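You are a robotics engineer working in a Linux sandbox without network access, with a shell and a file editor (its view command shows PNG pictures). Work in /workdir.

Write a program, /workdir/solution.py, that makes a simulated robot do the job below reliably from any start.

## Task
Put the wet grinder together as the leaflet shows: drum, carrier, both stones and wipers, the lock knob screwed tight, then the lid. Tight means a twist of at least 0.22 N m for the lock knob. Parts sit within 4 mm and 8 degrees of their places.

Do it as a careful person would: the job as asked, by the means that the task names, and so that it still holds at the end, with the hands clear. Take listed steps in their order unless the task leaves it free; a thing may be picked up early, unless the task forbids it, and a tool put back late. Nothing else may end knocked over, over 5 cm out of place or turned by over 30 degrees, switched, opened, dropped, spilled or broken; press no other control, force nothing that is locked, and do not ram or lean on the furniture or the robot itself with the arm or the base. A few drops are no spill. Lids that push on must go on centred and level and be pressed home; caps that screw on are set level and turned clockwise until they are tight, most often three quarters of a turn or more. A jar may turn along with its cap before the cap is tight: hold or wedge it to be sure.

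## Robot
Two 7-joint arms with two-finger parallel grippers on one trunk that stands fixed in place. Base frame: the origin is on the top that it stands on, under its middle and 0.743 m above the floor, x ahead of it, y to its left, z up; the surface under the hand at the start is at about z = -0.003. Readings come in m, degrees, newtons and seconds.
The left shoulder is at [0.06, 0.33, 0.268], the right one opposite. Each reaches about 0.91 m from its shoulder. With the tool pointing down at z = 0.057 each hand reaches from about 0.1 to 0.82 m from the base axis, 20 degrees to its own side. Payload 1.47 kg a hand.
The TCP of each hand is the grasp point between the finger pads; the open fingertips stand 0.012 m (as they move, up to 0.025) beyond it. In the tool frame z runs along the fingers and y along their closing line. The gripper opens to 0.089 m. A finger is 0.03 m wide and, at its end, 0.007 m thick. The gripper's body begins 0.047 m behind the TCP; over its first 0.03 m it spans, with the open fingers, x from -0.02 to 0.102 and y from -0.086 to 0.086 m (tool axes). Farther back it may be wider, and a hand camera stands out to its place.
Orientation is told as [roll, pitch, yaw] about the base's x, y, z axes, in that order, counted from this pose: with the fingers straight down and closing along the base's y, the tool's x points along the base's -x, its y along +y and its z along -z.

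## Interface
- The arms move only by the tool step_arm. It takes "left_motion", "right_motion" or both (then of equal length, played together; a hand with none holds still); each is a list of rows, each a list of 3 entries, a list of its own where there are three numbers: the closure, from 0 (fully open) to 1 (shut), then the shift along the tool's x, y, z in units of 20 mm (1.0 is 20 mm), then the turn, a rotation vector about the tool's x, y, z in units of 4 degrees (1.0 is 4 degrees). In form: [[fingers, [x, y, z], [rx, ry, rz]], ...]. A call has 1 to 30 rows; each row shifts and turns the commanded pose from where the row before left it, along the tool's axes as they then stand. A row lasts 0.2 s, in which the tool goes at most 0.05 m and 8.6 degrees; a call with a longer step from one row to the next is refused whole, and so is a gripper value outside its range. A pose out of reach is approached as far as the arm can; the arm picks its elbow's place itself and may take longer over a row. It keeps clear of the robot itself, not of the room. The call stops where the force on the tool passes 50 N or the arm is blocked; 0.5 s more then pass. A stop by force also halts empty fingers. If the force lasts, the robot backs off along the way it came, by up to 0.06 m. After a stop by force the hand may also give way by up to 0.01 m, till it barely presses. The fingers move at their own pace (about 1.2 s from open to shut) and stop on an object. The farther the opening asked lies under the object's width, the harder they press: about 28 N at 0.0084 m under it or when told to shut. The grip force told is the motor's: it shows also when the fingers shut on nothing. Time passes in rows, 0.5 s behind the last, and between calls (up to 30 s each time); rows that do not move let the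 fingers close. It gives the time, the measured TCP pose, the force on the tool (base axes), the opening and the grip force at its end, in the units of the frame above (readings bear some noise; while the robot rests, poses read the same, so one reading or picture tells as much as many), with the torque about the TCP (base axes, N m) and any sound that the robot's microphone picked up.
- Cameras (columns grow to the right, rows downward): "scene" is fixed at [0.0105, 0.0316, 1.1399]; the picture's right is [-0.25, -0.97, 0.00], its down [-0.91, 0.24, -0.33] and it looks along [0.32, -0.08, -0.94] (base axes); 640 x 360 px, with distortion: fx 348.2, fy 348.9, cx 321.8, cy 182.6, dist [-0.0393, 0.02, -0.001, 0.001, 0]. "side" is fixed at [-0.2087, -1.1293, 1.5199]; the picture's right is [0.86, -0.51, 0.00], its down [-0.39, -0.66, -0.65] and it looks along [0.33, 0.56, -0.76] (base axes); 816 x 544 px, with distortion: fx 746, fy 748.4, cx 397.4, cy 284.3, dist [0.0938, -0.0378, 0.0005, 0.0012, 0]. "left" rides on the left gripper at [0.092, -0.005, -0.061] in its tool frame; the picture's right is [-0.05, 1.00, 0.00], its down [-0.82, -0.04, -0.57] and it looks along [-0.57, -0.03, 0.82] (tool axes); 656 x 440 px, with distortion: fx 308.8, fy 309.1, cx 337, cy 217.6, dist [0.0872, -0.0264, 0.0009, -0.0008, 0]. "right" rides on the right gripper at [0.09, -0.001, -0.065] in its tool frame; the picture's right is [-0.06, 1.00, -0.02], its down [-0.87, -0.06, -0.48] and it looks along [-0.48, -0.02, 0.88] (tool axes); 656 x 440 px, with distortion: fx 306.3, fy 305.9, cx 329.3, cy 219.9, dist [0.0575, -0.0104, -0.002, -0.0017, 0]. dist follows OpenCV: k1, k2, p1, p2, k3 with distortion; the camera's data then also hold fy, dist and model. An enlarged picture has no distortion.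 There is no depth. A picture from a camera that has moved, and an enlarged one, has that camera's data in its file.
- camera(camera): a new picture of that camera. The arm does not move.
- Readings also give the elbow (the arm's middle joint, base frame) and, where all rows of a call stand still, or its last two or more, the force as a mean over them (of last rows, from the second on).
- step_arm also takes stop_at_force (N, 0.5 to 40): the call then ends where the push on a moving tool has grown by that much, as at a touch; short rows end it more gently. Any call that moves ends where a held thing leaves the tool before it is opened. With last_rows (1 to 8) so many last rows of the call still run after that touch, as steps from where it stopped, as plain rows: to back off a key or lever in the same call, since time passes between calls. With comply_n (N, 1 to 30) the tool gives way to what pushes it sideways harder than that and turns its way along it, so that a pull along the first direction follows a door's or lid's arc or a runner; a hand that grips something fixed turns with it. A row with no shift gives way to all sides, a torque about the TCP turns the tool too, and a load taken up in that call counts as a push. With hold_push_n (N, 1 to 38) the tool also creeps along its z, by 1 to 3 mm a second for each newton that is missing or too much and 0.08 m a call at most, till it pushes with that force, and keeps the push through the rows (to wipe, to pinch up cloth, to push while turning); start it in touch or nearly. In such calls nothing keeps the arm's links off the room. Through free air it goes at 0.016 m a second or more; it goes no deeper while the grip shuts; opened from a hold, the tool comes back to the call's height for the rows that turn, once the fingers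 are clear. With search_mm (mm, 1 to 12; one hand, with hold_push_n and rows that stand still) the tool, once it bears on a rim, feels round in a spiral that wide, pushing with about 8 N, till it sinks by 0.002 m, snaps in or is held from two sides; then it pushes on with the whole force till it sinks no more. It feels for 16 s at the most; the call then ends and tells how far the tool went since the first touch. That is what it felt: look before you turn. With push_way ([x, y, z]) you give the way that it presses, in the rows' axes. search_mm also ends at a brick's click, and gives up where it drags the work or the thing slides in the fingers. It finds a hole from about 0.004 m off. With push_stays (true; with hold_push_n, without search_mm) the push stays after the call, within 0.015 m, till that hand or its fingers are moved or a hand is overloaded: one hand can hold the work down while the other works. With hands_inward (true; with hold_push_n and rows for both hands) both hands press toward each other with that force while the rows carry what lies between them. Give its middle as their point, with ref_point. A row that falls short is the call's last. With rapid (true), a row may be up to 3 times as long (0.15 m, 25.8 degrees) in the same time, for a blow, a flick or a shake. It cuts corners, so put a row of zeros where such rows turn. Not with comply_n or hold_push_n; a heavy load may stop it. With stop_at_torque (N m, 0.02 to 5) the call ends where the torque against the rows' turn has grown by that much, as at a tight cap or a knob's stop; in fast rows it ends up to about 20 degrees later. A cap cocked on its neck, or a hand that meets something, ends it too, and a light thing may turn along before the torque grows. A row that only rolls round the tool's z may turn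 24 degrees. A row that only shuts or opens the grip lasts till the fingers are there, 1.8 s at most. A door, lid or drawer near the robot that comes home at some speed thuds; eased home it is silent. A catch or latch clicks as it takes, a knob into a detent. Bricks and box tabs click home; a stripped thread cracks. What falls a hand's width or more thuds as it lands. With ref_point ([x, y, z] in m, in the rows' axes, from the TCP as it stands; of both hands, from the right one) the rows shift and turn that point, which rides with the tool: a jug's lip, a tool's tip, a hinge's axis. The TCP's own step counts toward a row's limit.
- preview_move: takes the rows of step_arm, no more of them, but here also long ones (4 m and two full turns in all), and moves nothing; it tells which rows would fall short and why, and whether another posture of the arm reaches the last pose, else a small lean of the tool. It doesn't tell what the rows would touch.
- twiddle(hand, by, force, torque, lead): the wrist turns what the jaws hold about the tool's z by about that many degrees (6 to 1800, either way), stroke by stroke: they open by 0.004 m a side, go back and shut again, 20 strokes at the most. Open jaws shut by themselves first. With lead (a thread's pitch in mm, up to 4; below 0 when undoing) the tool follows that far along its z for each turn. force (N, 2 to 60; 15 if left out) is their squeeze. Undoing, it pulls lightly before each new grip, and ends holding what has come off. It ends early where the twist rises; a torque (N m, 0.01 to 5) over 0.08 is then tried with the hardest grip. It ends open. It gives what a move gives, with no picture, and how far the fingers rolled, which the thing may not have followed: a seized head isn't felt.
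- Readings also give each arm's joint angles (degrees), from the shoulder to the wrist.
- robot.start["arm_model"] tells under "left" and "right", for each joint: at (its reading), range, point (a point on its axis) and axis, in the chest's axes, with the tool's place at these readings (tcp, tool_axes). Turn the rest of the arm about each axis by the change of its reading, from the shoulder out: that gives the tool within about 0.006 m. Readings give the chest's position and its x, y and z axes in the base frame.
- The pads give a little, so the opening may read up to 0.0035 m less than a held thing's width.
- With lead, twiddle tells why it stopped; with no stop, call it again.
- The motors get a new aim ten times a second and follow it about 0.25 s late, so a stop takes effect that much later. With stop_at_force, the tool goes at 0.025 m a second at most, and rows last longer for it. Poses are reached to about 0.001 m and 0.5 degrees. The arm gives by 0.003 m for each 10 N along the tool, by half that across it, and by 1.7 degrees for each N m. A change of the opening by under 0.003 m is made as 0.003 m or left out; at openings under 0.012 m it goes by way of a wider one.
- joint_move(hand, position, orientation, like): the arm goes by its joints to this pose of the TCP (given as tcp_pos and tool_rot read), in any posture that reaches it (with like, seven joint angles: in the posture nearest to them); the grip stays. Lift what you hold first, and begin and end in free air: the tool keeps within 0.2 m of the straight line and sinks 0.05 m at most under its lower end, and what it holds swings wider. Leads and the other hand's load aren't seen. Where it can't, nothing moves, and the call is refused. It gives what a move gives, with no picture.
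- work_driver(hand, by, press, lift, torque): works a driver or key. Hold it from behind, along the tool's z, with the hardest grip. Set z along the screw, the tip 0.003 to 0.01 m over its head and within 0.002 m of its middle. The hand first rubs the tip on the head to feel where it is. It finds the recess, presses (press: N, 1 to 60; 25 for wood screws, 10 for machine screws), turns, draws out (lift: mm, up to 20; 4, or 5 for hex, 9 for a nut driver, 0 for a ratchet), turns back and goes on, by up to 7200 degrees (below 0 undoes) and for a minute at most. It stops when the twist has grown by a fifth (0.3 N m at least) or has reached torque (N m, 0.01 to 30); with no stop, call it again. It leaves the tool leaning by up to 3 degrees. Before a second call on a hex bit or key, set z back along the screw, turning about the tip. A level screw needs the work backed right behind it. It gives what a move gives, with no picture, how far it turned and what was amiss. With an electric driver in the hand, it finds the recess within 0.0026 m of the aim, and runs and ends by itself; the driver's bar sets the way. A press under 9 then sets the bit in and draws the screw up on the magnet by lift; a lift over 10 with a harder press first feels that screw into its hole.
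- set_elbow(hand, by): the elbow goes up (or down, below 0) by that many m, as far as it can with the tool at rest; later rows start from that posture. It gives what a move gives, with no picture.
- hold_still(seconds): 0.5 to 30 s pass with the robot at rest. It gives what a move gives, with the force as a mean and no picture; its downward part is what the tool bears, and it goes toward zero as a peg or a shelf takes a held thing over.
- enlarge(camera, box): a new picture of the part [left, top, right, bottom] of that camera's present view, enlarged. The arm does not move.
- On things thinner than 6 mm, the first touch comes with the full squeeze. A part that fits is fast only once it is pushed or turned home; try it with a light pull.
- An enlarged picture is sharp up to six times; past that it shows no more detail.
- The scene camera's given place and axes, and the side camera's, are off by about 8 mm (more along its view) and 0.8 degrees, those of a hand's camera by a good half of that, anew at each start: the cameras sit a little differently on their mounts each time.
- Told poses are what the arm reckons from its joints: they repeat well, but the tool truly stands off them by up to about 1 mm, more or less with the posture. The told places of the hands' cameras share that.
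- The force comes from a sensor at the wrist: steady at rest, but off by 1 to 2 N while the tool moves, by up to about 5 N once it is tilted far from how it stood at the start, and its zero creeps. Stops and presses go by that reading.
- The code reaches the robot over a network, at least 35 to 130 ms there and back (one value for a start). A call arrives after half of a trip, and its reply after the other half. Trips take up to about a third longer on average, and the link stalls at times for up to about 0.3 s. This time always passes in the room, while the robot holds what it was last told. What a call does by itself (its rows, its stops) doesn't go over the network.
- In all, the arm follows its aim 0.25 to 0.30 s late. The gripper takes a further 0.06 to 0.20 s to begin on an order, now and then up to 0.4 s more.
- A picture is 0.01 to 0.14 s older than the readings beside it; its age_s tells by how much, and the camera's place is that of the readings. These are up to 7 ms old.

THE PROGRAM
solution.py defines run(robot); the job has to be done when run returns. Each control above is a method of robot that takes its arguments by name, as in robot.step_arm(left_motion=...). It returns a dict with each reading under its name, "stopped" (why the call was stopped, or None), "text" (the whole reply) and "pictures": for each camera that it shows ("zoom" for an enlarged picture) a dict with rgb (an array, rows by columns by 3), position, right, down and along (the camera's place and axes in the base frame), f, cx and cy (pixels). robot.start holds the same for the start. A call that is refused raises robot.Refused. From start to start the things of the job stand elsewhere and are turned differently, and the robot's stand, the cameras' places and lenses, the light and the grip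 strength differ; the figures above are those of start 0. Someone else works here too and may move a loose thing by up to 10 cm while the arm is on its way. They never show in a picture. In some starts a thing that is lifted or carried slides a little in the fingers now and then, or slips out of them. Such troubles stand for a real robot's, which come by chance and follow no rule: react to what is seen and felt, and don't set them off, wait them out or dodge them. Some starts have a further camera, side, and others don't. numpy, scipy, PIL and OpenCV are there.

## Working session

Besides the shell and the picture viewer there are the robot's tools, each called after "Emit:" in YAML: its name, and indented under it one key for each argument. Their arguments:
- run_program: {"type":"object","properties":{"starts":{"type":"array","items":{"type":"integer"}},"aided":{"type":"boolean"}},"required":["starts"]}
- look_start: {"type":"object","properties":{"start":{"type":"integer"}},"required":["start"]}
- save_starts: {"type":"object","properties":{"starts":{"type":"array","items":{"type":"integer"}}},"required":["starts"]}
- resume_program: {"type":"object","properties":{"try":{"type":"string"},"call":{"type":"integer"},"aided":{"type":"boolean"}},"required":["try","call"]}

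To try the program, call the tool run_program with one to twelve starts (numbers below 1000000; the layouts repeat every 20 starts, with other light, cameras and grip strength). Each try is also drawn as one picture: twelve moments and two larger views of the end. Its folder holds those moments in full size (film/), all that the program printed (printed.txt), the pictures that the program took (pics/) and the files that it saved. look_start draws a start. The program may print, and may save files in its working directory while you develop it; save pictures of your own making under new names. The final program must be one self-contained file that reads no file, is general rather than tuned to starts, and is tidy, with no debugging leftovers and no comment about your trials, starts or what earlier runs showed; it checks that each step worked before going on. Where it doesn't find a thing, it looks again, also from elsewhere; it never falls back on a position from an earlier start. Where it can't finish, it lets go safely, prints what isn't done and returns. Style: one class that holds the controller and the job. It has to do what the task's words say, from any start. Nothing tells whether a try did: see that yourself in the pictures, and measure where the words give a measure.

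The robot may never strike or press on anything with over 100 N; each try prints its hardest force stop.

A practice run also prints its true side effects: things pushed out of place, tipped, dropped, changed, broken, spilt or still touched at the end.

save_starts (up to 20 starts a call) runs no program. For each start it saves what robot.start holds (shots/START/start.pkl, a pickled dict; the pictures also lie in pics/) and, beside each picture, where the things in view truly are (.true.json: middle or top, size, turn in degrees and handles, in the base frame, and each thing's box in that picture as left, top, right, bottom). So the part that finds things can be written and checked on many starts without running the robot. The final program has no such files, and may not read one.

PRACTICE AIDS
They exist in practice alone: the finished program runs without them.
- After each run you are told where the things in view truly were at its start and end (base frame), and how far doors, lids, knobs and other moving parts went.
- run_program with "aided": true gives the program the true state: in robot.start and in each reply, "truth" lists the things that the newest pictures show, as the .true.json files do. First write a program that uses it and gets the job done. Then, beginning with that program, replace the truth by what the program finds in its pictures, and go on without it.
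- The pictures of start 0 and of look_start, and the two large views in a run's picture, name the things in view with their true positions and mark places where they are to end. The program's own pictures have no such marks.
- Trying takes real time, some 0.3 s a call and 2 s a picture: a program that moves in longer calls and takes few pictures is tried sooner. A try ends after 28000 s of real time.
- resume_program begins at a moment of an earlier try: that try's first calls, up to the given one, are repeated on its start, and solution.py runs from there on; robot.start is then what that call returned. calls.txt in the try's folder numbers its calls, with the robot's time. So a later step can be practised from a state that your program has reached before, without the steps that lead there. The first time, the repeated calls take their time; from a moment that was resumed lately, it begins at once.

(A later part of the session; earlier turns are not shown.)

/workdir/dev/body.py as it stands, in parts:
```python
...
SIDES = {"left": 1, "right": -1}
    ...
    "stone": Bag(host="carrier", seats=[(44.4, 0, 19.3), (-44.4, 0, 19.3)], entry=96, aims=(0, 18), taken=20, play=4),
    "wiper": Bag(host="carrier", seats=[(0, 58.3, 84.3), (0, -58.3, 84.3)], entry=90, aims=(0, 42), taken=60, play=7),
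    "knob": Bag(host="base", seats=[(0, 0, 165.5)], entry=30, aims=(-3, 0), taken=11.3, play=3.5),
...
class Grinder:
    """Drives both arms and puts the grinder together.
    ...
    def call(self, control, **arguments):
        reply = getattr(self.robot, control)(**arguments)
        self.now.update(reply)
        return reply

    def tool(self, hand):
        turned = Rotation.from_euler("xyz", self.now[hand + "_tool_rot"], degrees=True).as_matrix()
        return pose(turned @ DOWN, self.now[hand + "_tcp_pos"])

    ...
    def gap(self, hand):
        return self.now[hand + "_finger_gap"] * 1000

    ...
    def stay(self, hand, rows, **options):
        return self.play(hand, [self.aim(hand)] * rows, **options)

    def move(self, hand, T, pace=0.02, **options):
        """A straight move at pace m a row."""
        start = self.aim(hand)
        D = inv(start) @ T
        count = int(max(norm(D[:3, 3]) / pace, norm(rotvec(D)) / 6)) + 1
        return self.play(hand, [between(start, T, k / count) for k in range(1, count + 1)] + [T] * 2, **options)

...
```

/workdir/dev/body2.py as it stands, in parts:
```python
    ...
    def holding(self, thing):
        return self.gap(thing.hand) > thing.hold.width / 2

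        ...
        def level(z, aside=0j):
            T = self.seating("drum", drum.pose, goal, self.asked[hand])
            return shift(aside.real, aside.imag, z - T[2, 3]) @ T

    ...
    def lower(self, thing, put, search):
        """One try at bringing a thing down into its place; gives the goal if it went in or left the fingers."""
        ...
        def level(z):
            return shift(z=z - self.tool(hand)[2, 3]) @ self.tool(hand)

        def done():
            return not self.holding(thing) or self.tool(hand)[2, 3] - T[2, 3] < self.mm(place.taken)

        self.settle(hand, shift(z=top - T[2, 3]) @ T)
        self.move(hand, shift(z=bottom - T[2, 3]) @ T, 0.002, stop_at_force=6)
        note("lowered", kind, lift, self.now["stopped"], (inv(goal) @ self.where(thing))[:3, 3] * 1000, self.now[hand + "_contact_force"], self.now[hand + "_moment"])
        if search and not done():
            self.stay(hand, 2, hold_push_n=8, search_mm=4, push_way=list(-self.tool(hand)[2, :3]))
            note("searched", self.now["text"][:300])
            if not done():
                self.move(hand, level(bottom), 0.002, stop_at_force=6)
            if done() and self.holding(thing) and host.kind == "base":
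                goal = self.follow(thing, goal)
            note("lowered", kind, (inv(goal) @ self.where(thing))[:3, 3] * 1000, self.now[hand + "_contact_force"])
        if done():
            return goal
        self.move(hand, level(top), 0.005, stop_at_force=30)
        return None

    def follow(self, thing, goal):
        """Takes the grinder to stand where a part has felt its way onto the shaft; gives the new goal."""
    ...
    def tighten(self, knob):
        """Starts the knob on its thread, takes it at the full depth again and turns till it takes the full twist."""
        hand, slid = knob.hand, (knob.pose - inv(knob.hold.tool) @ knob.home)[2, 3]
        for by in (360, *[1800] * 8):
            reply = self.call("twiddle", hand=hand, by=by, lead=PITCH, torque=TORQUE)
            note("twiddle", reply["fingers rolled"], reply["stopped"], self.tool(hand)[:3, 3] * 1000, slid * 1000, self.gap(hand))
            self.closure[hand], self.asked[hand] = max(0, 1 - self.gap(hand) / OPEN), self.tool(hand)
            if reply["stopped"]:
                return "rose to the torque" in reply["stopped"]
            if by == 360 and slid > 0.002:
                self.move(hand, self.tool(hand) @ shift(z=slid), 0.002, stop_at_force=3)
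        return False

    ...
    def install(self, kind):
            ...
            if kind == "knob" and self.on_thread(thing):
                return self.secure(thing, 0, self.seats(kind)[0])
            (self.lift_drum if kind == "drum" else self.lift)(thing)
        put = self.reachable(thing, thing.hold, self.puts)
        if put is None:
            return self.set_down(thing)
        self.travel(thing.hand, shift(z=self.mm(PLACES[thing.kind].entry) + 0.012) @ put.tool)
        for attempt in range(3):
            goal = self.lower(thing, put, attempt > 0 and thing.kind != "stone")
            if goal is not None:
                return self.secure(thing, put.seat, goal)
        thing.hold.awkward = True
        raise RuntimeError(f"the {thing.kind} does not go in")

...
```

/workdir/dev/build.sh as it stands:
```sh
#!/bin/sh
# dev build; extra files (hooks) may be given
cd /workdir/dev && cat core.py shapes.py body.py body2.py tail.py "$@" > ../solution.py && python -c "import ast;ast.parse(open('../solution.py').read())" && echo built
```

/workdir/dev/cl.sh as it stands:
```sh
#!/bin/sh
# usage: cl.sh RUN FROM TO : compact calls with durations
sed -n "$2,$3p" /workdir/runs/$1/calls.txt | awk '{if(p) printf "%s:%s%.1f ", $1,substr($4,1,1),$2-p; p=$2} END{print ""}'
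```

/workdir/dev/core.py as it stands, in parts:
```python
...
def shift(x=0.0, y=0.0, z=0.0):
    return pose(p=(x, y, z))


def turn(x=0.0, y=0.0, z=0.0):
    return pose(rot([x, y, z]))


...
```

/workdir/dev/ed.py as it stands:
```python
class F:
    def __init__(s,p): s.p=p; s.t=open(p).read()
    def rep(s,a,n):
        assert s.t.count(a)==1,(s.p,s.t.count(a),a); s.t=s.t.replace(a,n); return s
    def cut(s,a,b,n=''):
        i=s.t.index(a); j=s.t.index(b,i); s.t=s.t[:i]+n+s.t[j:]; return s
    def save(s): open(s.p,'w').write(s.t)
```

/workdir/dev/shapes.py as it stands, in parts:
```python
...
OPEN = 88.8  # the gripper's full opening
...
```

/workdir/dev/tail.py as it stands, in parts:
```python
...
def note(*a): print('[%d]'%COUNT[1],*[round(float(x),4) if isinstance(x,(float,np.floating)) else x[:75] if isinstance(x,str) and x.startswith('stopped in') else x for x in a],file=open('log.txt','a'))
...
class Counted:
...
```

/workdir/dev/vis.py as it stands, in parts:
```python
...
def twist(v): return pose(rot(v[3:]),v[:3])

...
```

Emit:
resume_program:
  try: "060_start700"
  call: 404

```text
start 700: the program ran to its end; ended at 929 s after 3 calls; force stops 0; side effects: none; picture: runs/063_start700/film.png
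truly, at the start (base frame, m): wet grinder base middle [0.37, -0.07, 0.086], turned -80.0 degrees; grinder drum middle [0.46, 0.227, 0.05], turned -60.0 degrees; roller carrier middle [0.287, -0.352, 0.037], turned -77.0 degrees; roller stone middle [0.297, 0.224, 0.031], turned -173.0 degrees; roller stone middle [0.305, 0.142, 0.031], turned -168.0 degrees; batter wiper middle [0.283, 0.325, 0.05], turned 93.0 degrees; batter wiper middle [0.275, 0.287, 0.05], turned 102.0 degrees; grinder lid middle [0.531, -0.314, 0.02], turned -95.0 degrees; lock knob middle [0.345, -0.455, 0.008], turned -54.0 degrees; roller holder middle [0.286, 0.233, 0.015], turned -78.0 degrees
truly, at the end (base frame, m): wet grinder base middle [0.371, -0.068, 0.086], turned -80.0 degrees; grinder drum middle [0.314, -0.077, 0.122], turned -173.0 degrees; roller carrier middle [0.316, -0.077, 0.123], turned -81.0 degrees; roller stone middle [0.323, -0.119, 0.103], turned 100.0 degrees; roller stone middle [0.31, -0.03, 0.103], turned 99.0 degrees; batter wiper middle [0.373, -0.068, 0.127], turned 101.0 degrees; batter wiper middle [0.259, -0.085, 0.124], turned 99.0 degrees; grinder lid middle [0.531, -0.314, 0.02], turned -95.0 degrees; lock knob middle [0.315, -0.078, 0.182], turned 70.0 degrees; roller holder middle [0.286, 0.233, 0.015], turned -78.0 degrees
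time: 928.5
left_tcp_pos: [0.2266, 0.5291, 0.4001]
left_tool_rot: [0.0, -0.1, 170.1]
left_contact_force: [0.0, -0.8, 0.7]
left_mean force: [0.0, -0.72, 0.49]
left_moment: [0.12, -0.01, -0.01]
left_finger_gap: 0.0887
left_gripper_force: 0.0
left_joint angles: [11.5, -52.4, -30.1, 120.4, -24.5, 106.5, -25.2]
left_elbow: [-0.1349, 0.397, 0.4832]
right_tcp_pos: [0.3155, -0.0797, 0.2076]
right_tool_rot: [-0.1, -0.6, 70.1]
right_contact_force: [0.0, 0.9, 0.1]
right_mean force: [-0.3, 0.96, -0.03]
right_moment: [-0.13, -0.01, 0.0]
right_finger_gap: 0.0449
right_gripper_force: 0.1
right_joint angles: [-6.6, -30.6, 45.7, 140.3, 24.3, 63.7, 133.6]
right_elbow: [-0.053, -0.2791, 0.5391]
chest position: [-0.0002, -0.0, 0.2682]
chest axes: [[1.0, 0.0, 0.0], [0.0, 1.0, 0.0], [0.0, 0.0, 1.0]]
stops so far: 1, the hardest at 50 N
fingers rolled: 360.0
strokes: 3
```

```bash
cd /workdir/runs/063_start700; ls . pics; python -c "
import cv2,numpy as np
a=cv2.imread('a.png');b=cv2.imread('b.png');print(a.shape,b.shape)
cv2.imwrite('/workdir/dev/m.png',np.hstack([cv2.resize(a,(656,440))[::-1,::-1],cv2.resize(b,(656,440))[::-1,::-1]]))"; cd ..; grep -h -A3 "lowered knob" 044*/log.txt 038*/log.txt | grep -E "twiddle|lowered" | sed 's/stopped in row [0-9]* ([a-z]* hand): the force on the tool changed by as much as [a-z ]*//' | cut -c1-200 | head -40
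```

```text
.:
a.png
b.png
calls.txt
film
film.png
pics
printed.txt
solution.py

pics:
452_zoom.json
452_zoom.png
454_zoom.json
454_zoom.png
(444, 656, 3) (444, 656, 3)
[311] lowered knob 0.0 [-0.18 -0.17  8.03] [0.3, -0.2, 0.8] [-0.01, 0.04, 0.02]
[312] twiddle 360.0 None [388.6  22.5 206.9] 1.0645 47.2
[313] twiddle 1030.0 None [387.7  21.9 204.3] 1.0645 47.2
[314] twiddle 479.0 the twist at the wrist rose to the torque asked for [388.1  22.3 201.2] 1.0645 47.2
[1032] lowered knob 0.0 [ 0.31  0.41 11.03] [0.5, 0.6, 0.4] [-0.01, 0.09, 0.02]
[1033] twiddle 360.0 None [ 361.1 -249.3  221.9] -0.0826 50.8
[1034] twiddle 780.0 None [ 360.8 -248.6  218.6] -0.0826 50.8
[1035] twiddle 720.0 None [ 360.7 -249.7  215.2] -0.0826 50.8
[367] lowered knob 0.0 [-0.16  0.05  8.22] [0.5, 0.3, -0.1] [-0.02, 0.14, 0.0]
[368] twiddle 360.0 None [ 437.4 -237.8  212.1] -0.1539 48.8
[369] twiddle 920.0 None [ 438.1 -237.2  208.6] -0.1539 48.8
[370] twiddle 591.0 the twist at the wrist rose to the torque asked for [ 438.1 -237.3  205.6] -0.1539 48.8
[288] lowered knob 0.0 [0.2  0.07 8.64] [-0.1, -0.2, 0.1] [0.04, -0.05, 0.02]
[289] twiddle 360.0 None [ 341.8 -140.3  207.5] 0.0154 45.6
[290] twiddle 1070.0 None [ 342.2 -140.8  202.8] 0.0154 45.6
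[291] twiddle 900.0 None [ 342.1 -141.   199.1] 0.0154 45.6
[310] lowered knob 0.0 [-0.42 -0.07  8.03] [0.0, 0.4, 0.0] [-0.07, -0.03, 0.0]
[311] twiddle 360.0 None [368.7  12.  217. ] -0.2326 48.5
[312] twiddle 1060.0 None [368.7  12.8 214. ] -0.2326 48.5
[313] twiddle 645.0 the twist at the wrist rose to the torque asked for [368.8  12.  211.5] -0.2326 48.5
[316] lowered knob 0.0 [-0.41  0.45  7.36] [-0.1, -0.2, 0.9] [-0.03, 0.08, 0.0]
[317] twiddle 360.0 None [ 299.1 -147.   223.7] 1.0026 51.6
[318] twiddle 960.0 None [ 298.4 -146.7  220.5] 1.0026 51.6
[319] twiddle 593.0 the twist at the wrist rose to the torque asked for [ 299.6 -146.7  219.3] 1.0026 51.6
[288] lowered knob 0.0 [-0.07 -0.09 10.5 ] [-0.3, 0.0, -0.4] [0.04, -0.04, -0.01]
[289] twiddle 360.0 None [ 324.5 -186.5  221. ] 3.9918 50.2
[291] twiddle 910.0 None [ 323.9 -186.8  213.2] 3.9918 50.2
[292] twiddle 900.0 None [ 324.  -186.5  210.2] 3.9918 50.5
[302] lowered knob 0.0 [ 0.03 -0.02  7.39] [1.1, 0.2, 0.3] [0.04, 0.15, -0.01]
[303] twiddle 360.0 None [337.   73.5 198.8] -0.4447 45.2
[304] twiddle 1040.0 None [337.1  73.8 194.9] -0.4447 45.2
[305] twiddle 488.0 the twist at the wrist rose to the torque asked for [337.5  73.3 193.5] -0.4447 45.2
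[289] lowered knob 0.0 [-0.55  0.16  8.64] [0.4, -0.1, 0.8] [0.02, 0.08, -0.03]
[290] twiddle 360.0 None [407.  -23.4 201.5] 0.2799 45.4
[291] twiddle 1070.0 None [407.1 -23.3 198.8] 0.2799 45.4
[292] twiddle 900.0 None [406.6 -23.8 195.4] 0.2799 45.4
[303] lowered knob 0.0 [-0.07  0.05  8.48] [-0.1, -0.7, 0.2] [0.02, 0.08, 0.01]
[304] twiddle 360.0 None [370.2  39.1 203. ] -0.2254 45.6
[305] twiddle 1060.0 None [370.3  39.6 198.7] -0.2254 45.6
[306] twiddle 850.0 the twist at the wrist rose to the torque asked for [370.7  38.8 194.8] -0.2254 45.6
```

View /workdir/dev/m.png

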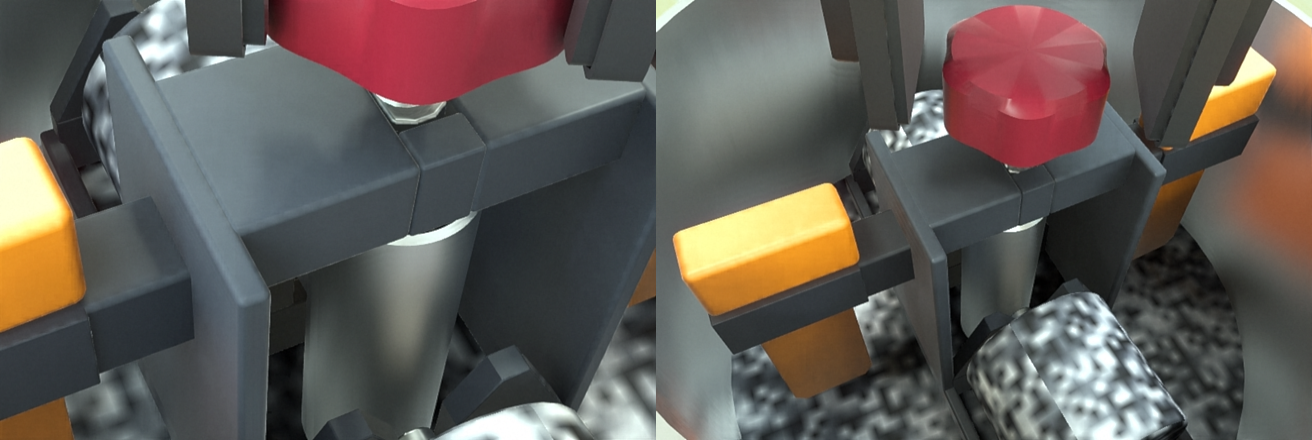

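```bash
cd /workdir; cat > solution.py <<'EOF'
import cv2, numpy as np
def snap(robot,name,cam,box):
    r=robot.enlarge(camera=cam,box=box); cv2.imwrite(name,r['pictures']['zoom']['rgb'][...,::-1])
def run(robot):
    print([l for l in robot.start['text'].split('\n') if not l.startswith(('left','chest'))])
    snap(robot,'b.png','right',[130,80,530,360])
EOF
```

```text
(no output)
```

Emit:
resume_program:
  try: "060_start700"
  call: 405

```text
start 700: the program ran to its end; ended at 931 s after 1 calls; force stops 0; side effects: none; picture: runs/064_start700/film.png
truly, at the start (base frame, m): wet grinder base middle [0.37, -0.07, 0.086], turned -80.0 degrees; grinder drum middle [0.46, 0.227, 0.05], turned -60.0 degrees; roller carrier middle [0.287, -0.352, 0.037], turned -77.0 degrees; roller stone middle [0.297, 0.224, 0.031], turned -173.0 degrees; roller stone middle [0.305, 0.142, 0.031], turned -168.0 degrees; batter wiper middle [0.283, 0.325, 0.05], turned 93.0 degrees; batter wiper middle [0.275, 0.287, 0.05], turned 102.0 degrees; grinder lid middle [0.531, -0.314, 0.02], turned -95.0 degrees; lock knob middle [0.345, -0.455, 0.008], turned -54.0 degrees; roller holder middle [0.286, 0.233, 0.015], turned -78.0 degrees
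truly, at the end (base frame, m): wet grinder base middle [0.371, -0.067, 0.086], turned -80.0 degrees; grinder drum middle [0.314, -0.077, 0.122], turned -173.0 degrees; roller carrier middle [0.316, -0.077, 0.123], turned -81.0 degrees; roller stone middle [0.323, -0.119, 0.103], turned 100.0 degrees; roller stone middle [0.31, -0.03, 0.103], turned 99.0 degrees; batter wiper middle [0.373, -0.068, 0.127], turned 101.0 degrees; batter wiper middle [0.259, -0.085, 0.124], turned 99.0 degrees; grinder lid middle [0.531, -0.314, 0.02], turned -95.0 degrees; lock knob middle [0.314, -0.05, 0.137], turned 119.0 degrees; roller holder middle [0.286, 0.233, 0.015], turned -78.0 degrees
['time: 930.5', 'right_tcp_pos: [0.3138, -0.077, 0.2044]', 'right_tool_rot: [-0.6, 0.3, -160.3]', 'right_contact_force: [0.1, 0.9, 0.1]', 'right_mean force: [0.05, 0.81, 0.27]', 'right_moment: [-0.14, 0.01, 0.01]', 'right_finger_gap: 0.0', 'right_gripper_force: 21.5', 'right_joint angles: [17.3, -22.7, 25.4, 141.3, 11.7, 59.5, 15.4]', 'right_elbow: [-0.0128, -0.3289, 0.5569]', 'stops so far: 1, the hardest at 50 N', 'fingers rolled: 230.0', 'strokes: 2', 'stopped: the grip shut on nothing']
```

```bash
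cd /workdir/dev; cat > hook_mini.py <<'EOF'

def mini(robot):
    g=Grinder.__new__(Grinder); g.robot=Counted(robot); g.now={}; g.helper=None
    g.call('hold_still',seconds=0.5)
    g.asked={h:g.tool(h) for h in SIDES}; g.closure={h:(1.0 if g.now[h+'_gripper_force']>5 else 1-g.gap(h)/OPEN) for h in SIDES}
    g.things=[]; g.scale=1.0
    return g
def snap(g,name,cam,box):
    r=g.robot.enlarge(camera=cam,box=box); cv2.imwrite(name,r['pictures']['zoom']['rgb'][::-1,::-1,::-1])
def st(g,h,tag): print(tag,g.tool(h)[:3,3]*1000,g.now[h+'_tool_rot'],g.now[h+'_contact_force'],g.now[h+'_moment'],'gap %.1f'%g.gap(h),'j7',g.now[h+'_joint angles'][6],(g.now['stopped'] or '')[:70])
EOF
cat > hook_k1.py <<'EOF'

def run(robot):
    g=mini(robot); h='right'; st(g,h,'start')
    for k in range(5):
        s=g.tool(h)
        g.move(h,shift(z=0.003)@s,0.0005,stop_at_force=4); st(g,h,'pull')
        g.move(h,shift(z=-0.003)@s,0.0005,stop_at_force=4); st(g,h,'down')
        if k==4: break
        g.move(h,g.tool(h)@turn(z=[20,40,70,90][k]),hold_push_n=5); st(g,h,'turn')
    snap(g,'a.png',h,[230,150,430,290])
EOF
./build.sh hook_mini.py hook_k1.py
```

```text
built
```

Emit:
resume_program:
  try: "060_start700"
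  call: 404

```text
start 700: the program ran to its end; ended at 937 s after 16 calls; force stops 0; side effects: wg knob is still touched; picture: runs/065_start700/film.png
truly, at the start (base frame, m): wet grinder base middle [0.37, -0.07, 0.086], turned -80.0 degrees; grinder drum middle [0.46, 0.227, 0.05], turned -60.0 degrees; roller carrier middle [0.287, -0.352, 0.037], turned -77.0 degrees; roller stone middle [0.297, 0.224, 0.031], turned -173.0 degrees; roller stone middle [0.305, 0.142, 0.031], turned -168.0 degrees; batter wiper middle [0.283, 0.325, 0.05], turned 93.0 degrees; batter wiper middle [0.275, 0.287, 0.05], turned 102.0 degrees; grinder lid middle [0.531, -0.314, 0.02], turned -95.0 degrees; lock knob middle [0.345, -0.455, 0.008], turned -54.0 degrees; roller holder middle [0.286, 0.233, 0.015], turned -78.0 degrees
truly, at the end (base frame, m): wet grinder base middle [0.371, -0.068, 0.086], turned -80.0 degrees; grinder drum middle [0.314, -0.077, 0.122], turned -173.0 degrees; roller carrier middle [0.316, -0.077, 0.123], turned -81.0 degrees; roller stone middle [0.323, -0.119, 0.103], turned 100.0 degrees; roller stone middle [0.31, -0.03, 0.103], turned 99.0 degrees; batter wiper middle [0.373, -0.068, 0.127], turned 101.0 degrees; batter wiper middle [0.259, -0.085, 0.124], turned 99.0 degrees; grinder lid middle [0.531, -0.314, 0.02], turned -95.0 degrees; lock knob middle [0.315, -0.078, 0.181], turned -149.0 degrees; roller holder middle [0.286, 0.233, 0.015], turned -78.0 degrees
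start [316.4 -77.  206.7] [-0.1, 0.4, -110.0] [0.1, 1.1, 0.2] [-0.18, 0.02, 0.01] gap 29.6 j7 -26.5 
pull [315.9 -77.2 209.5] [-0.2, 0.3, -110.0] [0.1, 0.9, 0.1] [-0.14, 0.0, 0.01] gap 29.6 j7 -26.5 
down [315.2 -77.4 204.5] [-0.2, 0.3, -109.9] [-0.7, 0.7, 0.2] [-0.12, -0.01, 0.02] gap 29.6 j7 -26.5 stopped in row 12 (right hand): the force on the tool changed by as mu
turn [315.4 -77.5 204.4] [-0.2, 0.3, -129.6] [-4.4, -1.4, 5.2] [-0.15, 0.07, 0.05] gap 29.6 j7 -7.8 
pull [315.3 -77.5 204.4] [-0.2, 0.3, -129.7] [-0.3, 0.9, 0.8] [-0.14, 0.0, 0.04] gap 29.6 j7 -7.7 stopped in row 4 (right hand): the force on the tool changed by as muc
down [315.3 -77.5 204.4] [-0.2, 0.3, -129.7] [-0.3, 0.9, 0.7] [-0.14, 0.0, 0.04] gap 29.6 j7 -7.7 stopped in row 2 (right hand): the force on the tool changed by as muc
turn [315.5 -77.8 204.2] [-0.3, 0.3, -169.8] [-2.1, -2.9, 5.1] [-0.36, 0.04, 0.03] gap 29.6 j7 30.4 
pull [315.5 -77.8 204.2] [-0.3, 0.3, -169.8] [-0.5, 0.8, 0.7] [-0.13, -0.04, 0.02] gap 29.6 j7 30.4 stopped in row 4 (right hand): the force on the tool changed by as muc
down [315.5 -77.8 204.2] [-0.3, 0.3, -169.8] [-0.2, 0.9, 0.6] [-0.15, -0.02, 0.02] gap 29.6 j7 30.4 stopped in row 3 (right hand): the force on the tool changed by as muc
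turn [315.6 -78.3 204. ] [0.0, -0.1, 120.4] [-4.1, -2.5, 4.7] [-0.47, 0.1, 0.05] gap 29.6 j7 96.1 
pull [315.6 -78.3 204. ] [0.0, -0.1, 120.4] [-0.2, 1.0, 0.5] [-0.18, 0.04, 0.0] gap 29.6 j7 96.2 stopped in row 3 (right hand): the force on the tool changed by as muc
down [315.6 -78.3 204. ] [0.0, -0.2, 120.3] [-0.3, 0.6, 0.5] [-0.19, 0.06, 0.01] gap 29.6 j7 96.2 stopped in row 2 (right hand): the force on the tool changed by as muc
turn [315.  -78.2 203.4] [0.1, 0.0, 30.7] [-7.4, -3.9, 5.3] [-0.21, 0.02, 0.04] gap 29.6 j7 176.5 
pull [315.  -78.2 203.4] [0.1, 0.0, 30.7] [-3.2, 0.5, 1.3] [-0.18, 0.07, -0.01] gap 29.6 j7 175.7 stopped in row 2 (right hand): the force on the tool changed by as muc
down [315.  -78.2 203.4] [0.1, 0.0, 30.7] [-3.1, 0.8, 1.5] [-0.14, 0.04, -0.01] gap 29.6 j7 173.1 stopped in row 4 (right hand): the force on the tool changed by as muc
```

```bash
cd /workdir/dev; cat > hook_k1.py <<'EOF'

def run(robot):
    g=mini(robot); h='right'; st(g,h,'start'); s=g.tool(h)
    g.stay(h,6,hold_push_n=5); st(g,h,'push')
    g.call('hold_still',seconds=0.5); st(g,h,'rest')
    g.move(h,shift(z=0.006)@g.tool(h),0.001,stop_at_force=10); st(g,h,'pull')
    g.move(h,shift(z=0.006)@s); g.move(h,shift(z=-0.01)@s,0.002,stop_at_force=6); st(g,h,'down')
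    g.move(h,g.tool(h)@turn(z=120),hold_push_n=5); st(g,h,'turn')
    g.move(h,shift(z=0.006)@g.tool(h),0.001,stop_at_force=10); st(g,h,'pull')
EOF
./build.sh hook_mini.py hook_k1.py; cd ../runs; grep -h "lowered wiper" 044*/log.txt 038*/log.txt 036*/log.txt 030*/log.txt 042*/log.txt| sed 's/stopped in row [0-9]* ([a-z]* hand): the force on the tool changed by as much as [a-z ]*/STOP /' > /tmp/w.txt; wc -l /tmp/w.txt; grep -c STOP /tmp/w.txt; grep STOP /tmp/w.txt | cut -c1-120; grep -v STOP /tmp/w.txt | head -12
```

```text
built
106 /tmp/w.txt
29
[252] lowered wiper 0.0 STOP [ 0.21  0.12 66.45] [-0.4, 0.6, 1.6] [-0.07, 0.09, 0.04]
[345] lowered wiper 0.0 STOP [ 0.83 -0.25 57.5 ] [-0.5, 0.3, -0.5] [-0.08, 0.09, 0.0]
[235] lowered wiper 0.0 STOP [ 0.27  1.75 51.55] [1.7, -0.2, 0.1] [-0.1, -0.08, -0.03]
[237] lowered wiper 0.0 STOP [ 0.57 -1.48 58.8 ] [-1.0, -0.3, -1.3] [0.03, -0.07, 0.0]
[254] lowered wiper 0.0 STOP [-0.34  0.75 55.32] [0.0, -0.5, -0.4] [0.04, 0.14, -0.01]
[279] lowered wiper 0.0 STOP [-0.31  0.51 50.2 ] [-0.6, 0.1, -0.5] [-0.02, -0.1, -0.02]
[236] lowered wiper 0.0 STOP [-0.27  1.15 59.88] [-1.2, -0.2, -0.2] [0.09, -0.07, 0.01]
[266] lowered wiper 0.0 STOP [ 0.23  1.32 58.94] [-2.3, -0.2, 0.9] [0.02, 0.28, 0.0]
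[269] lowered wiper 0.0 STOP [-0.37  1.36 56.18] [-2.0, 0.0, 1.2] [-0.15, 0.2, 0.0]
[267] lowered wiper 0.0 STOP [-0.27  0.96 56.8 ] [-1.6, -0.1, 0.5] [0.1, 0.12, 0.0]
[314] lowered wiper 0.0 STOP [-0.09  2.01 56.47] [2.0, 0.8, 1.0] [0.05, -0.31, -0.03]
[283] lowered wiper 0.0 STOP [-0.81 -1.54 61.8 ] [1.7, -1.3, -0.4] [-0.04, -0.16, 0.03]
[227] lowered wiper 0.0 STOP [-0.29 -0.77 53.32] [0.0, -0.9, -0.1] [0.14, 0.0, 0.02]
[252] lowered wiper 0.0 STOP [-0.43 -0.76 53.59] [-2.0, -0.8, 0.1] [0.12, 0.13, 0.01]
[242] lowered wiper 0.0 STOP [-0.28 -1.14 61.01] [-2.6, 0.0, 0.5] [0.09, 0.27, 0.0]
[266] lowered wiper 0.0 STOP [ 0.25 -0.47 65.4 ] [-2.2, -0.2, 0.0] [0.03, 0.23, -0.02]
[300] lowered wiper 0.0 STOP [-0.58  0.77 54.45] [-2.1, 0.5, 0.1] [-0.13, 0.01, -0.01]
[269] lowered wiper 0.0 STOP [-0.58  1.39 53.92] [-2.7, 0.5, 1.8] [-0.09, 0.22, 0.0]
[321] lowered wiper 0.0 STOP [ 0.59 -1.46 56.86] [-0.7, -0.3, 0.0] [0.06, 0.14, -0.01]
[434] lowered wiper 0.0 STOP [ 0.35 -0.75 62.09] [-0.7, 0.5, 0.5] [-0.13, 0.13, 0.0]
[271] lowered wiper 0.0 STOP [ 0.17  0.43 57.7 ] [-2.8, 0.3, 0.3] [0.15, 0.14, -0.02]
[248] lowered wiper 0.001 STOP [-0.36  1.11 54.65] [0.5, -0.1, -0.5] [0.04, -0.05, 0.02]
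[382] lowered wiper 0.0 STOP [ 0.09  0.22 59.65] [0.2, -0.3, -0.7] [0.06, 0.02, 0.0]
[341] lowered wiper 0.0 STOP [ 0.43  1.62 56.33] [1.3, 1.4, -0.4] [0.01, -0.23, -0.03]
[263] lowered wiper 0.0 STOP [-0.25  1.14 56.25] [-1.9, 0.6, 1.5] [-0.06, 0.07, 0.01]
[534] lowered wiper 0.034 STOP [-0.83 -0.31 64.13] [0.7, 1.1, 1.5] [-0.12, 0.02, -0.08]
[313] lowered wiper 0.0 STOP [-0.08  1.86 54.43] [1.3, 1.1, -0.5] [0.06, -0.29, -0.04]
[270] lowered wiper 0.0 STOP [ 0.18 -0.68 45.41] [1.2, -0.5, 0.7] [0.17, -0.1, 0.02]
[235] lowered wiper 0.0 STOP [ 0.19  1.46 60.33] [-2.5, 1.6, 0.7] [-0.02, 0.11, 0.01]
[258] lowered wiper 0.0 None [-0.16 -0.46 -0.52] [-0.4, 0.6, 0.2] [-0.11, 0.0, 0.03]
[283] lowered wiper 0.0 None [-0.1   1.44 -0.16] [3.0, 1.9, 0.8] [-0.03, -0.04, 0.05]
[980] lowered wiper 0.0 None [-0.29  0.53 -0.35] [0.7, 0.3, 0.4] [-0.05, 0.1, 0.01]
[1006] lowered wiper 0.0 None [ 0.16 -0.36 -0.45] [0.6, 0.4, -0.3] [-0.05, 0.09, 0.0]
[323] lowered wiper 0.0 None [-0.03 -0.08 -0.79] [0.2, 0.4, -0.5] [-0.06, 0.05, 0.0]
[264] lowered wiper 0.0 None [-0.03  0.21 -0.68] [-0.2, -0.5, -0.7] [0.07, -0.05, 0.01]
[236] lowered wiper 0.0 None [ 0.21 -0.48  0.59] [0.2, 0.1, 0.3] [-0.02, 0.04, 0.0]
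[259] lowered wiper 0.0 None [ 0.32  0.33 -0.16] [0.3, 0.1, 0.2] [-0.04, 0.05, 0.02]
[260] lowered wiper 0.0 None [0.09 0.16 0.41] [0.4, 0.8, 0.7] [-0.12, 0.07, 0.01]
[290] lowered wiper 0.015 None [ 0.09 -0.01 15.61] [0.1, -0.1, 0.5] [0.04, 0.05, 0.0]
[264] lowered wiper 0.0 None [-0.    0.04 -0.31] [-0.8, -0.1, -1.0] [0.01, -0.12, 0.0]
[278] lowered wiper 0.0 None [-0.58  0.3   0.02] [0.2, -0.6, -0.5] [0.01, 0.09, 0.0]
```

Emit:
resume_program:
  try: "060_start700"
  call: 404

```text
start 700: the program ran to its end; ended at 925 s after 8 calls; force stops 0; side effects: wg knob is still touched; picture: runs/066_start700/film.png
truly, at the start (base frame, m): wet grinder base middle [0.37, -0.07, 0.086], turned -80.0 degrees; grinder drum middle [0.46, 0.227, 0.05], turned -60.0 degrees; roller carrier middle [0.287, -0.352, 0.037], turned -77.0 degrees; roller stone middle [0.297, 0.224, 0.031], turned -173.0 degrees; roller stone middle [0.305, 0.142, 0.031], turned -168.0 degrees; batter wiper middle [0.283, 0.325, 0.05], turned 93.0 degrees; batter wiper middle [0.275, 0.287, 0.05], turned 102.0 degrees; grinder lid middle [0.531, -0.314, 0.02], turned -95.0 degrees; lock knob middle [0.345, -0.455, 0.008], turned -54.0 degrees; roller holder middle [0.286, 0.233, 0.015], turned -78.0 degrees
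truly, at the end (base frame, m): wet grinder base middle [0.371, -0.067, 0.086], turned -80.0 degrees; grinder drum middle [0.314, -0.077, 0.122], turned -173.0 degrees; roller carrier middle [0.316, -0.077, 0.123], turned -81.0 degrees; roller stone middle [0.323, -0.119, 0.103], turned 100.0 degrees; roller stone middle [0.31, -0.03, 0.103], turned 99.0 degrees; batter wiper middle [0.373, -0.068, 0.127], turned 101.0 degrees; batter wiper middle [0.259, -0.085, 0.124], turned 99.0 degrees; grinder lid middle [0.531, -0.314, 0.02], turned -95.0 degrees; lock knob middle [0.315, -0.078, 0.182], turned -50.0 degrees; roller holder middle [0.286, 0.233, 0.015], turned -78.0 degrees
start [316.4 -77.  206.7] [-0.1, 0.4, -110.0] [0.1, 1.1, 0.2] [-0.18, 0.02, 0.01] gap 29.6 j7 -26.5 
push [315.1 -77.6 204.2] [-0.4, 0.0, -110.0] [-4.0, -2.6, 4.5] [-0.27, 0.16, -0.02] gap 29.6 j7 -26.5 
rest [315.1 -77.7 204.2] [-0.4, 0.0, -110.0] [-3.8, -2.8, 4.4] [-0.23, 0.19, -0.03] gap 29.6 j7 -26.5 
pull [315.3 -77.6 208.6] [-0.2, 0.3, -110.0] [0.0, 0.8, 0.0] [-0.13, 0.0, 0.01] gap 29.6 j7 -26.5 
down [316.6 -76.4 207.2] [-0.2, 0.3, -110.0] [-0.2, 0.2, 0.4] [-0.13, 0.05, 0.01] gap 29.6 j7 -26.5 stopped in row 5 (right hand): the force on the tool changed by as muc
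turn [315.5 -78.2 204. ] [-0.2, 0.0, 130.0] [-5.1, -5.4, 5.2] [-0.36, 0.01, -0.01] gap 29.6 j7 87.2 
pull [315.5 -78.3 204. ] [-0.2, -0.2, 130.0] [-2.0, -0.5, -8.9] [-0.27, 0.03, 0.03] gap 29.6 j7 87.0
```

```bash
cd /workdir/dev
cat > hook_k1.py <<'EOF'

def run(robot):
    g=mini(robot); h='left'; st(g,h,'start'); snap(g,'a.png',h,[200,150,460,330])
    for k in range(6):
        s=g.tool(h)
        stopped=g.move(h,shift(z=0.186-s[2,3])@s,0.002,stop_at_force=6); st(g,h,'down')
        if not stopped: break
    snap(g,'b.png',h,[200,150,460,330])
EOF
./build.sh hook_mini.py hook_k1.py
```

```text
built
```

Emit:
resume_program:
  try: "060_start705"
  call: 282

```text
start 705: the program ran to its end; ended at 618 s after 9 calls; force stops 0; side effects: wg wiper1 is still touched; picture: runs/067_start705/film.png
truly, at the start (base frame, m): wet grinder base middle [0.442, 0.048, 0.088], turned -65.0 degrees; grinder drum middle [0.387, 0.36, 0.05], turned -61.0 degrees; roller carrier middle [0.322, -0.233, 0.037], turned -65.0 degrees; roller stone middle [0.204, 0.249, 0.031], turned -168.0 degrees; roller stone middle [0.228, 0.168, 0.031], turned -172.0 degrees; batter wiper middle [0.18, 0.365, 0.05], turned 102.0 degrees; batter wiper middle [0.184, 0.333, 0.05], turned 89.0 degrees; grinder lid middle [0.522, -0.202, 0.019], turned -86.0 degrees; lock knob middle [0.411, -0.334, 0.007], turned -72.0 degrees; roller holder middle [0.202, 0.26, 0.015], turned -78.0 degrees
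truly, at the end (base frame, m): wet grinder base middle [0.442, 0.048, 0.088], turned -65.0 degrees; grinder drum middle [0.388, 0.023, 0.125], turned -37.0 degrees; roller carrier middle [0.386, 0.023, 0.127], turned -65.0 degrees; roller stone middle [0.367, 0.063, 0.106], turned 115.0 degrees; roller stone middle [0.405, -0.021, 0.106], turned 115.0 degrees; batter wiper middle [0.439, 0.047, 0.194], turned -66.0 degrees; batter wiper middle [0.332, -0.002, 0.133], turned -64.0 degrees; grinder lid middle [0.522, -0.202, 0.019], turned -86.0 degrees; lock knob middle [0.411, -0.334, 0.007], turned -72.0 degrees; roller holder middle [0.201, 0.26, 0.015], turned -78.0 degrees
start [434.7  44.5 249.6] [0.7, -14.1, 24.2] [-1.0, -1.1, 0.7] [0.21, -0.11, 0.04] gap 13.6 j7 -105.1 
down [434.6  44.6 249.6] [0.6, -14.2, 24.2] [-0.7, -1.4, 1.2] [0.24, -0.13, 0.05] gap 13.3 j7 -105.1 stopped in row 4 (left hand): the force on the tool changed by as much
down [434.7  44.4 249.6] [0.6, -14.2, 24.2] [-0.8, -1.1, 1.4] [0.25, -0.12, 0.04] gap 13.3 j7 -105.1 stopped in row 4 (left hand): the force on the tool changed by as much
down [434.6  44.4 249.6] [0.6, -14.2, 24.2] [-0.5, -1.0, 1.3] [0.18, -0.13, 0.04] gap 13.3 j7 -105.1 stopped in row 4 (left hand): the force on the tool changed by as much
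down [434.7  44.2 249.6] [0.6, -14.2, 24.2] [-0.7, -0.6, 1.5] [0.2, -0.12, 0.03] gap 13.3 j7 -105.1 stopped in row 4 (left hand): the force on the tool changed by as much
down [434.6  44.2 249.6] [0.6, -14.2, 24.2] [-0.2, -1.2, 1.1] [0.25, -0.1, 0.04] gap 13.3 j7 -105.1 stopped in row 4 (left hand): the force on the tool changed by as much
down [435.1  44.3 249.5] [0.6, -14.2, 24.2] [-0.6, -1.2, 0.8] [0.27, -0.15, 0.05] gap 13.3 j7 -105.1 stopped in row 4 (left hand): the force on the tool changed by as much
```

```bash
cd /workdir/runs/067_start705; python -c "
import cv2,numpy as np
a=cv2.imread('a.png');b=cv2.imread('b.png')
cv2.imwrite('/workdir/dev/m.png',np.hstack([cv2.resize(a,(656,440)),cv2.resize(b,(656,440))]))"
```

```text
(no output)
```

View /workdir/dev/m.png

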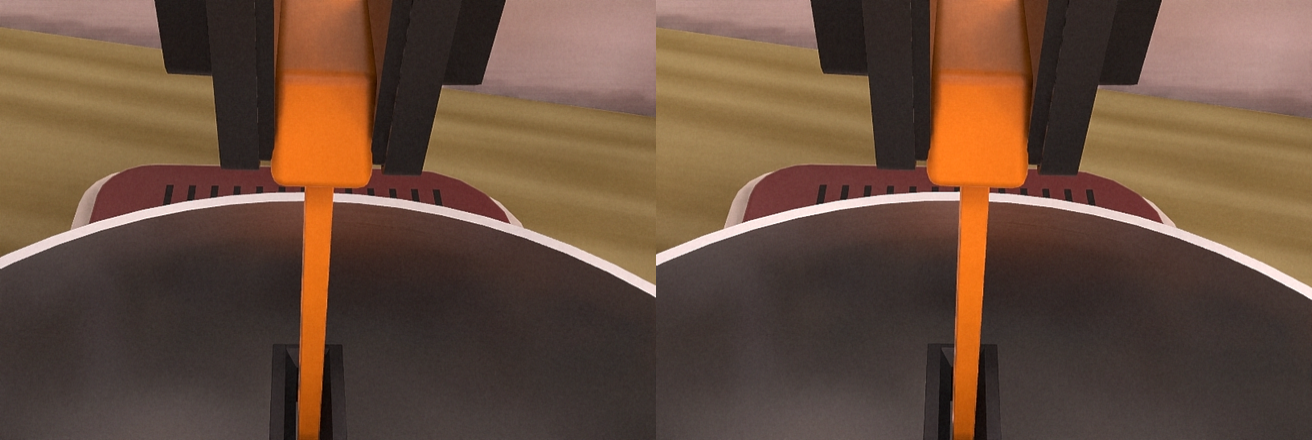

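```bash
cd /workdir/dev; cat > hook_k1.py <<'EOF'

def run(robot):
    g=mini(robot); h='left'; st(g,h,'start'); snap(g,'a.png',h,[270,270,400,360])
    g.stay(h,2,hold_push_n=8,search_mm=4,push_way=list(-g.tool(h)[2,:3])); st(g,h,'search'); print([l for l in g.now['text'].split('\n') if not l.startswith(('left_','right_','chest'))])
    snap(g,'b.png',h,[200,150,460,330])
    for k in range(3):
        s=g.tool(h)
        stopped=g.move(h,shift(z=0.186-s[2,3])@s,0.002,stop_at_force=6); st(g,h,'down')
        if not stopped: break
    snap(g,'c.png',h,[200,150,460,330])
EOF
./build.sh hook_mini.py hook_k1.py; python zm.py 060_start705 0 0 2>&1 | tail -1; ls ../runs/060_start705/pics | grep png | sed -n 1,200p | tr '\n' ' ' | cut -c1-1500; cat zm.py
```

```text
built
ValueError: cannot write empty image
000_left.png 000_right.png 000_scene.png 000_side.png 007_zoom.png 010_zoom.png 017_zoom.png 020_zoom.png 028_zoom.png 032_zoom.png 033_zoom.png 034_zoom.png 037_zoom.png 041_zoom.png 042_zoom.png 043_zoom.png 046_zoom.png 053_zoom.png 057_zoom.png 058_zoom.png 059_zoom.png 062_zoom.png 066_zoom.png 067_zoom.png 068_zoom.png 071_zoom.png 076_zoom.png 080_zoom.png 086_zoom.png 091_zoom.png 096_zoom.png 099_zoom.png 103_zoom.png 107_zoom.png 113_zoom.png 117_zoom.png 122_zoom.png 125_zoom.png 130_zoom.png 135_zoom.png 138_zoom.png 143_zoom.png 146_zoom.png 150_zoom.png 157_zoom.png 174_zoom.png 176_zoom.png 179_zoom.png 189_zoom.png 197_zoom.png 202_zoom.png 207_zoom.png 216_zoom.png 223_zoom.png 228_zoom.png 232_zoom.png 233_zoom.png 246_zoom.png 253_zoom.png 259_zoom.png 263_zoom.png 264_zoom.png 276_zoom.png 281_zoom.png 287_zoom.png 292_zoom.png 293_zoom.png 301_zoom.png 307_zoom.png 312_zoom.png 318_zoom.png 319_zoom.png 326_zoom.png 331_zoom.png 335_zoom.png 338_zoom.png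 342_zoom.png 347_zoom.png 351_zoom.png 355_zoom.png 359_zoom.png 363_zoom.png 366_zoom.png 371_zoom.png 374_zoom.png 379_zoom.png 382_zoom.png 385_zoom.png 389_zoom.png 394_zoom.png 398_zoom.png 402_zoom.png 405_zoom.png 408_zoom.png 412_zoom.png 417_zoom.png 420_zoom.png 424_zoom.png 428_zoom.png 431_zoom.png 434_zoom.png 439_zoom.png 442_zoom.png 447_zoom.png 450_zoom.png 453_zoom.png 457_zoom.png 462_zoom.png 466_zoom.png 471_zoom.png 475_zoom.png 478_zoom.png 482_zoom.png 486_zoom.png 490_zoom.png 495
# usage: zm.py RUN FROM TO : montage of the enlarge pictures taken in these calls -> dev/m.png
import sys,glob
from PIL import Image,ImageDraw
R='/workdir/runs/'+sys.argv[1]; a,b=int(sys.argv[2]),int(sys.argv[3])
calls=[int(l.split()[0]) for l in open(R+'/calls.txt') if 'enlarge' in l]
fs=sorted(glob.glob(R+'/pics/*_zoom.png'),key=lambda f:int(f.split('/')[-1].split('_')[0]))
L=[(c,f) for c,f in zip(calls[-len(fs):],fs) if a<=c<=b]; print(len(calls),len(fs),[c for c,_ in L])
n=3; M=Image.new('RGB',(400*n,268*((len(L)+n-1)//n)))
for k,(c,f) in enumerate(L):
    i=Image.open(f).convert('RGB').point(lambda v:255*(v/255)**.7).rotate(180).resize((400,268)); ImageDraw.Draw(i).text((4,4),str(c),fill=(255,255,0)); M.paste(i,(400*(k%n),268*(k//n)))
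M.save('/workdir/dev/m.png')
```

Emit:
resume_program:
  try: "060_start705"
  call: 282

```text
start 705: the program ran to its end; ended at 619 s after 6 calls; force stops 0; side effects: wg wiper1 is still touched; picture: runs/068_start705/film.png
truly, at the start (base frame, m): wet grinder base middle [0.442, 0.048, 0.088], turned -65.0 degrees; grinder drum middle [0.387, 0.36, 0.05], turned -61.0 degrees; roller carrier middle [0.322, -0.233, 0.037], turned -65.0 degrees; roller stone middle [0.204, 0.249, 0.031], turned -168.0 degrees; roller stone middle [0.228, 0.168, 0.031], turned -172.0 degrees; batter wiper middle [0.18, 0.365, 0.05], turned 102.0 degrees; batter wiper middle [0.184, 0.333, 0.05], turned 89.0 degrees; grinder lid middle [0.522, -0.202, 0.019], turned -86.0 degrees; lock knob middle [0.411, -0.334, 0.007], turned -72.0 degrees; roller holder middle [0.202, 0.26, 0.015], turned -78.0 degrees
truly, at the end (base frame, m): wet grinder base middle [0.442, 0.048, 0.088], turned -65.0 degrees; grinder drum middle [0.388, 0.023, 0.125], turned -37.0 degrees; roller carrier middle [0.388, 0.023, 0.126], turned -66.0 degrees; roller stone middle [0.37, 0.065, 0.106], turned 115.0 degrees; roller stone middle [0.408, -0.02, 0.106], turned 116.0 degrees; batter wiper middle [0.443, 0.047, 0.131], turned -66.0 degrees; batter wiper middle [0.334, -0.001, 0.128], turned -65.0 degrees; grinder lid middle [0.522, -0.202, 0.019], turned -86.0 degrees; lock knob middle [0.411, -0.334, 0.007], turned -72.0 degrees; roller holder middle [0.201, 0.26, 0.015], turned -78.0 degrees
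start [434.7  44.5 249.6] [0.7, -14.1, 24.2] [-1.0, -1.1, 0.7] [0.21, -0.11, 0.04] gap 13.6 j7 -105.1 
search [437.1  45.8 180.5] [0.2, -14.4, 24.5] [-1.6, -1.2, 0.5] [0.14, -0.13, 0.03] gap 13.6 j7 -102.1 stopped in row 2 (left hand): it sank and bears again, or is held from
['time: 617.2', "left joints allow a turn about the tool's z of: [70.0, -270.0]", 'the left tool went since the first touch: [0.0022, 0.0013, -0.0687]', 'stopped in row 2 (left hand): it sank and bears again, or is held from two sides; the commanded pose is now the measured one']
down [437.7  45.2 185.9] [0.2, -14.5, 24.5] [-0.9, -1.3, -0.6] [0.19, -0.15, 0.04] gap 13.6 j7 -102.3
```

```bash
cd /workdir/dev; cp body.py body_v5.py; cp body2.py body2_v5.py; cat > e1.py <<'EOF'
from ed import F
F('body.py').rep('aims=(0, 42), taken=60, play=7','aims=(0, 42), taken=46, play=7').save()
F('body2.py').rep('''        if done():
            return goal
        self.move(hand, level(top), 0.005, stop_at_force=30)
        return None

''','''        if done() and (kind != "knob" or not self.holding(thing) or self.catches(hand)):
            return goal
        self.move(hand, level(top), 0.005, stop_at_force=30)
        return None

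    def catches(self, hand):
        """Turns the knob under a light push without letting go; tells whether the thread then holds it in a pull."""
        self.move(hand, self.tool(hand) @ turn(z=120), hold_push_n=5)
        pushed = self.tool(hand)
        self.move(hand, shift(z=0.008) @ pushed, 0.001, stop_at_force=7)
        note("pulled", pushed[:3, 3] * 1000, self.tool(hand)[:3, 3] * 1000, self.now["stopped"], self.now[hand + "_contact_force"])
        return self.tool(hand)[2, 3] < pushed[2, 3] + 0.003

''').rep('''            goal = self.lower(thing, put, attempt > 0 and thing.kind != "stone")''','''            goal = self.lower(thing, put, thing.kind == "wiper" or (attempt > 0 and thing.kind != "stone"))''').rep('''        """Starts the knob on its thread, takes it at the full depth again and turns till it takes the full twist."""''','''        """Gives the knob a turn, takes it at the full depth again and turns on till it takes the full twist."""''').rep('''note("searched", self.now["text"][:300])''','''note("searched", self.now["stopped"], self.now["text"][-260:-130])''').save()
EOF
python e1.py && ./build.sh; ./cl.sh 060_start700 110 175; python zm.py 060_start700 115 165
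```

```text
built
111:s6.4 112:e0.1 113:p1.8 114:p0.2 115:s1.6 116:s5.6 117:e0.1 118:s1.3 119:s4.2 120:s1.2 121:s1.5 122:s1.2 123:s1.6 124:s1.4 125:s1.2 126:s2.1 127:s1.4 128:s1.2 129:s2.2 130:s1.4 131:s1.0 132:e0.1 133:s4.6 134:e0.1 135:p1.3 136:s5.4 137:e0.1 138:s3.1 139:s6.6 140:s6.6 141:s0.6 142:s1.2 143:s2.7 144:s1.4 145:s1.6 146:e0.1 147:s7.6 148:s1.8 149:p0.1 150:p0.1 151:s1.6 152:s3.8 153:e0.1 154:s1.4 155:s4.0 156:s1.6 157:s1.0 158:s1.6 159:s2.7 160:s3.8 161:p0.1 162:s4.2 163:e0.1 164:p0.1 165:s6.6 166:s2.7 167:e0.0 168:p0.6 169:s5.8 170:e0.1 171:p0.1 172:s6.6 173:s1.2 174:e0.1 175:p0.5 
138 138 [117, 132, 134, 137, 146, 153, 163]
```

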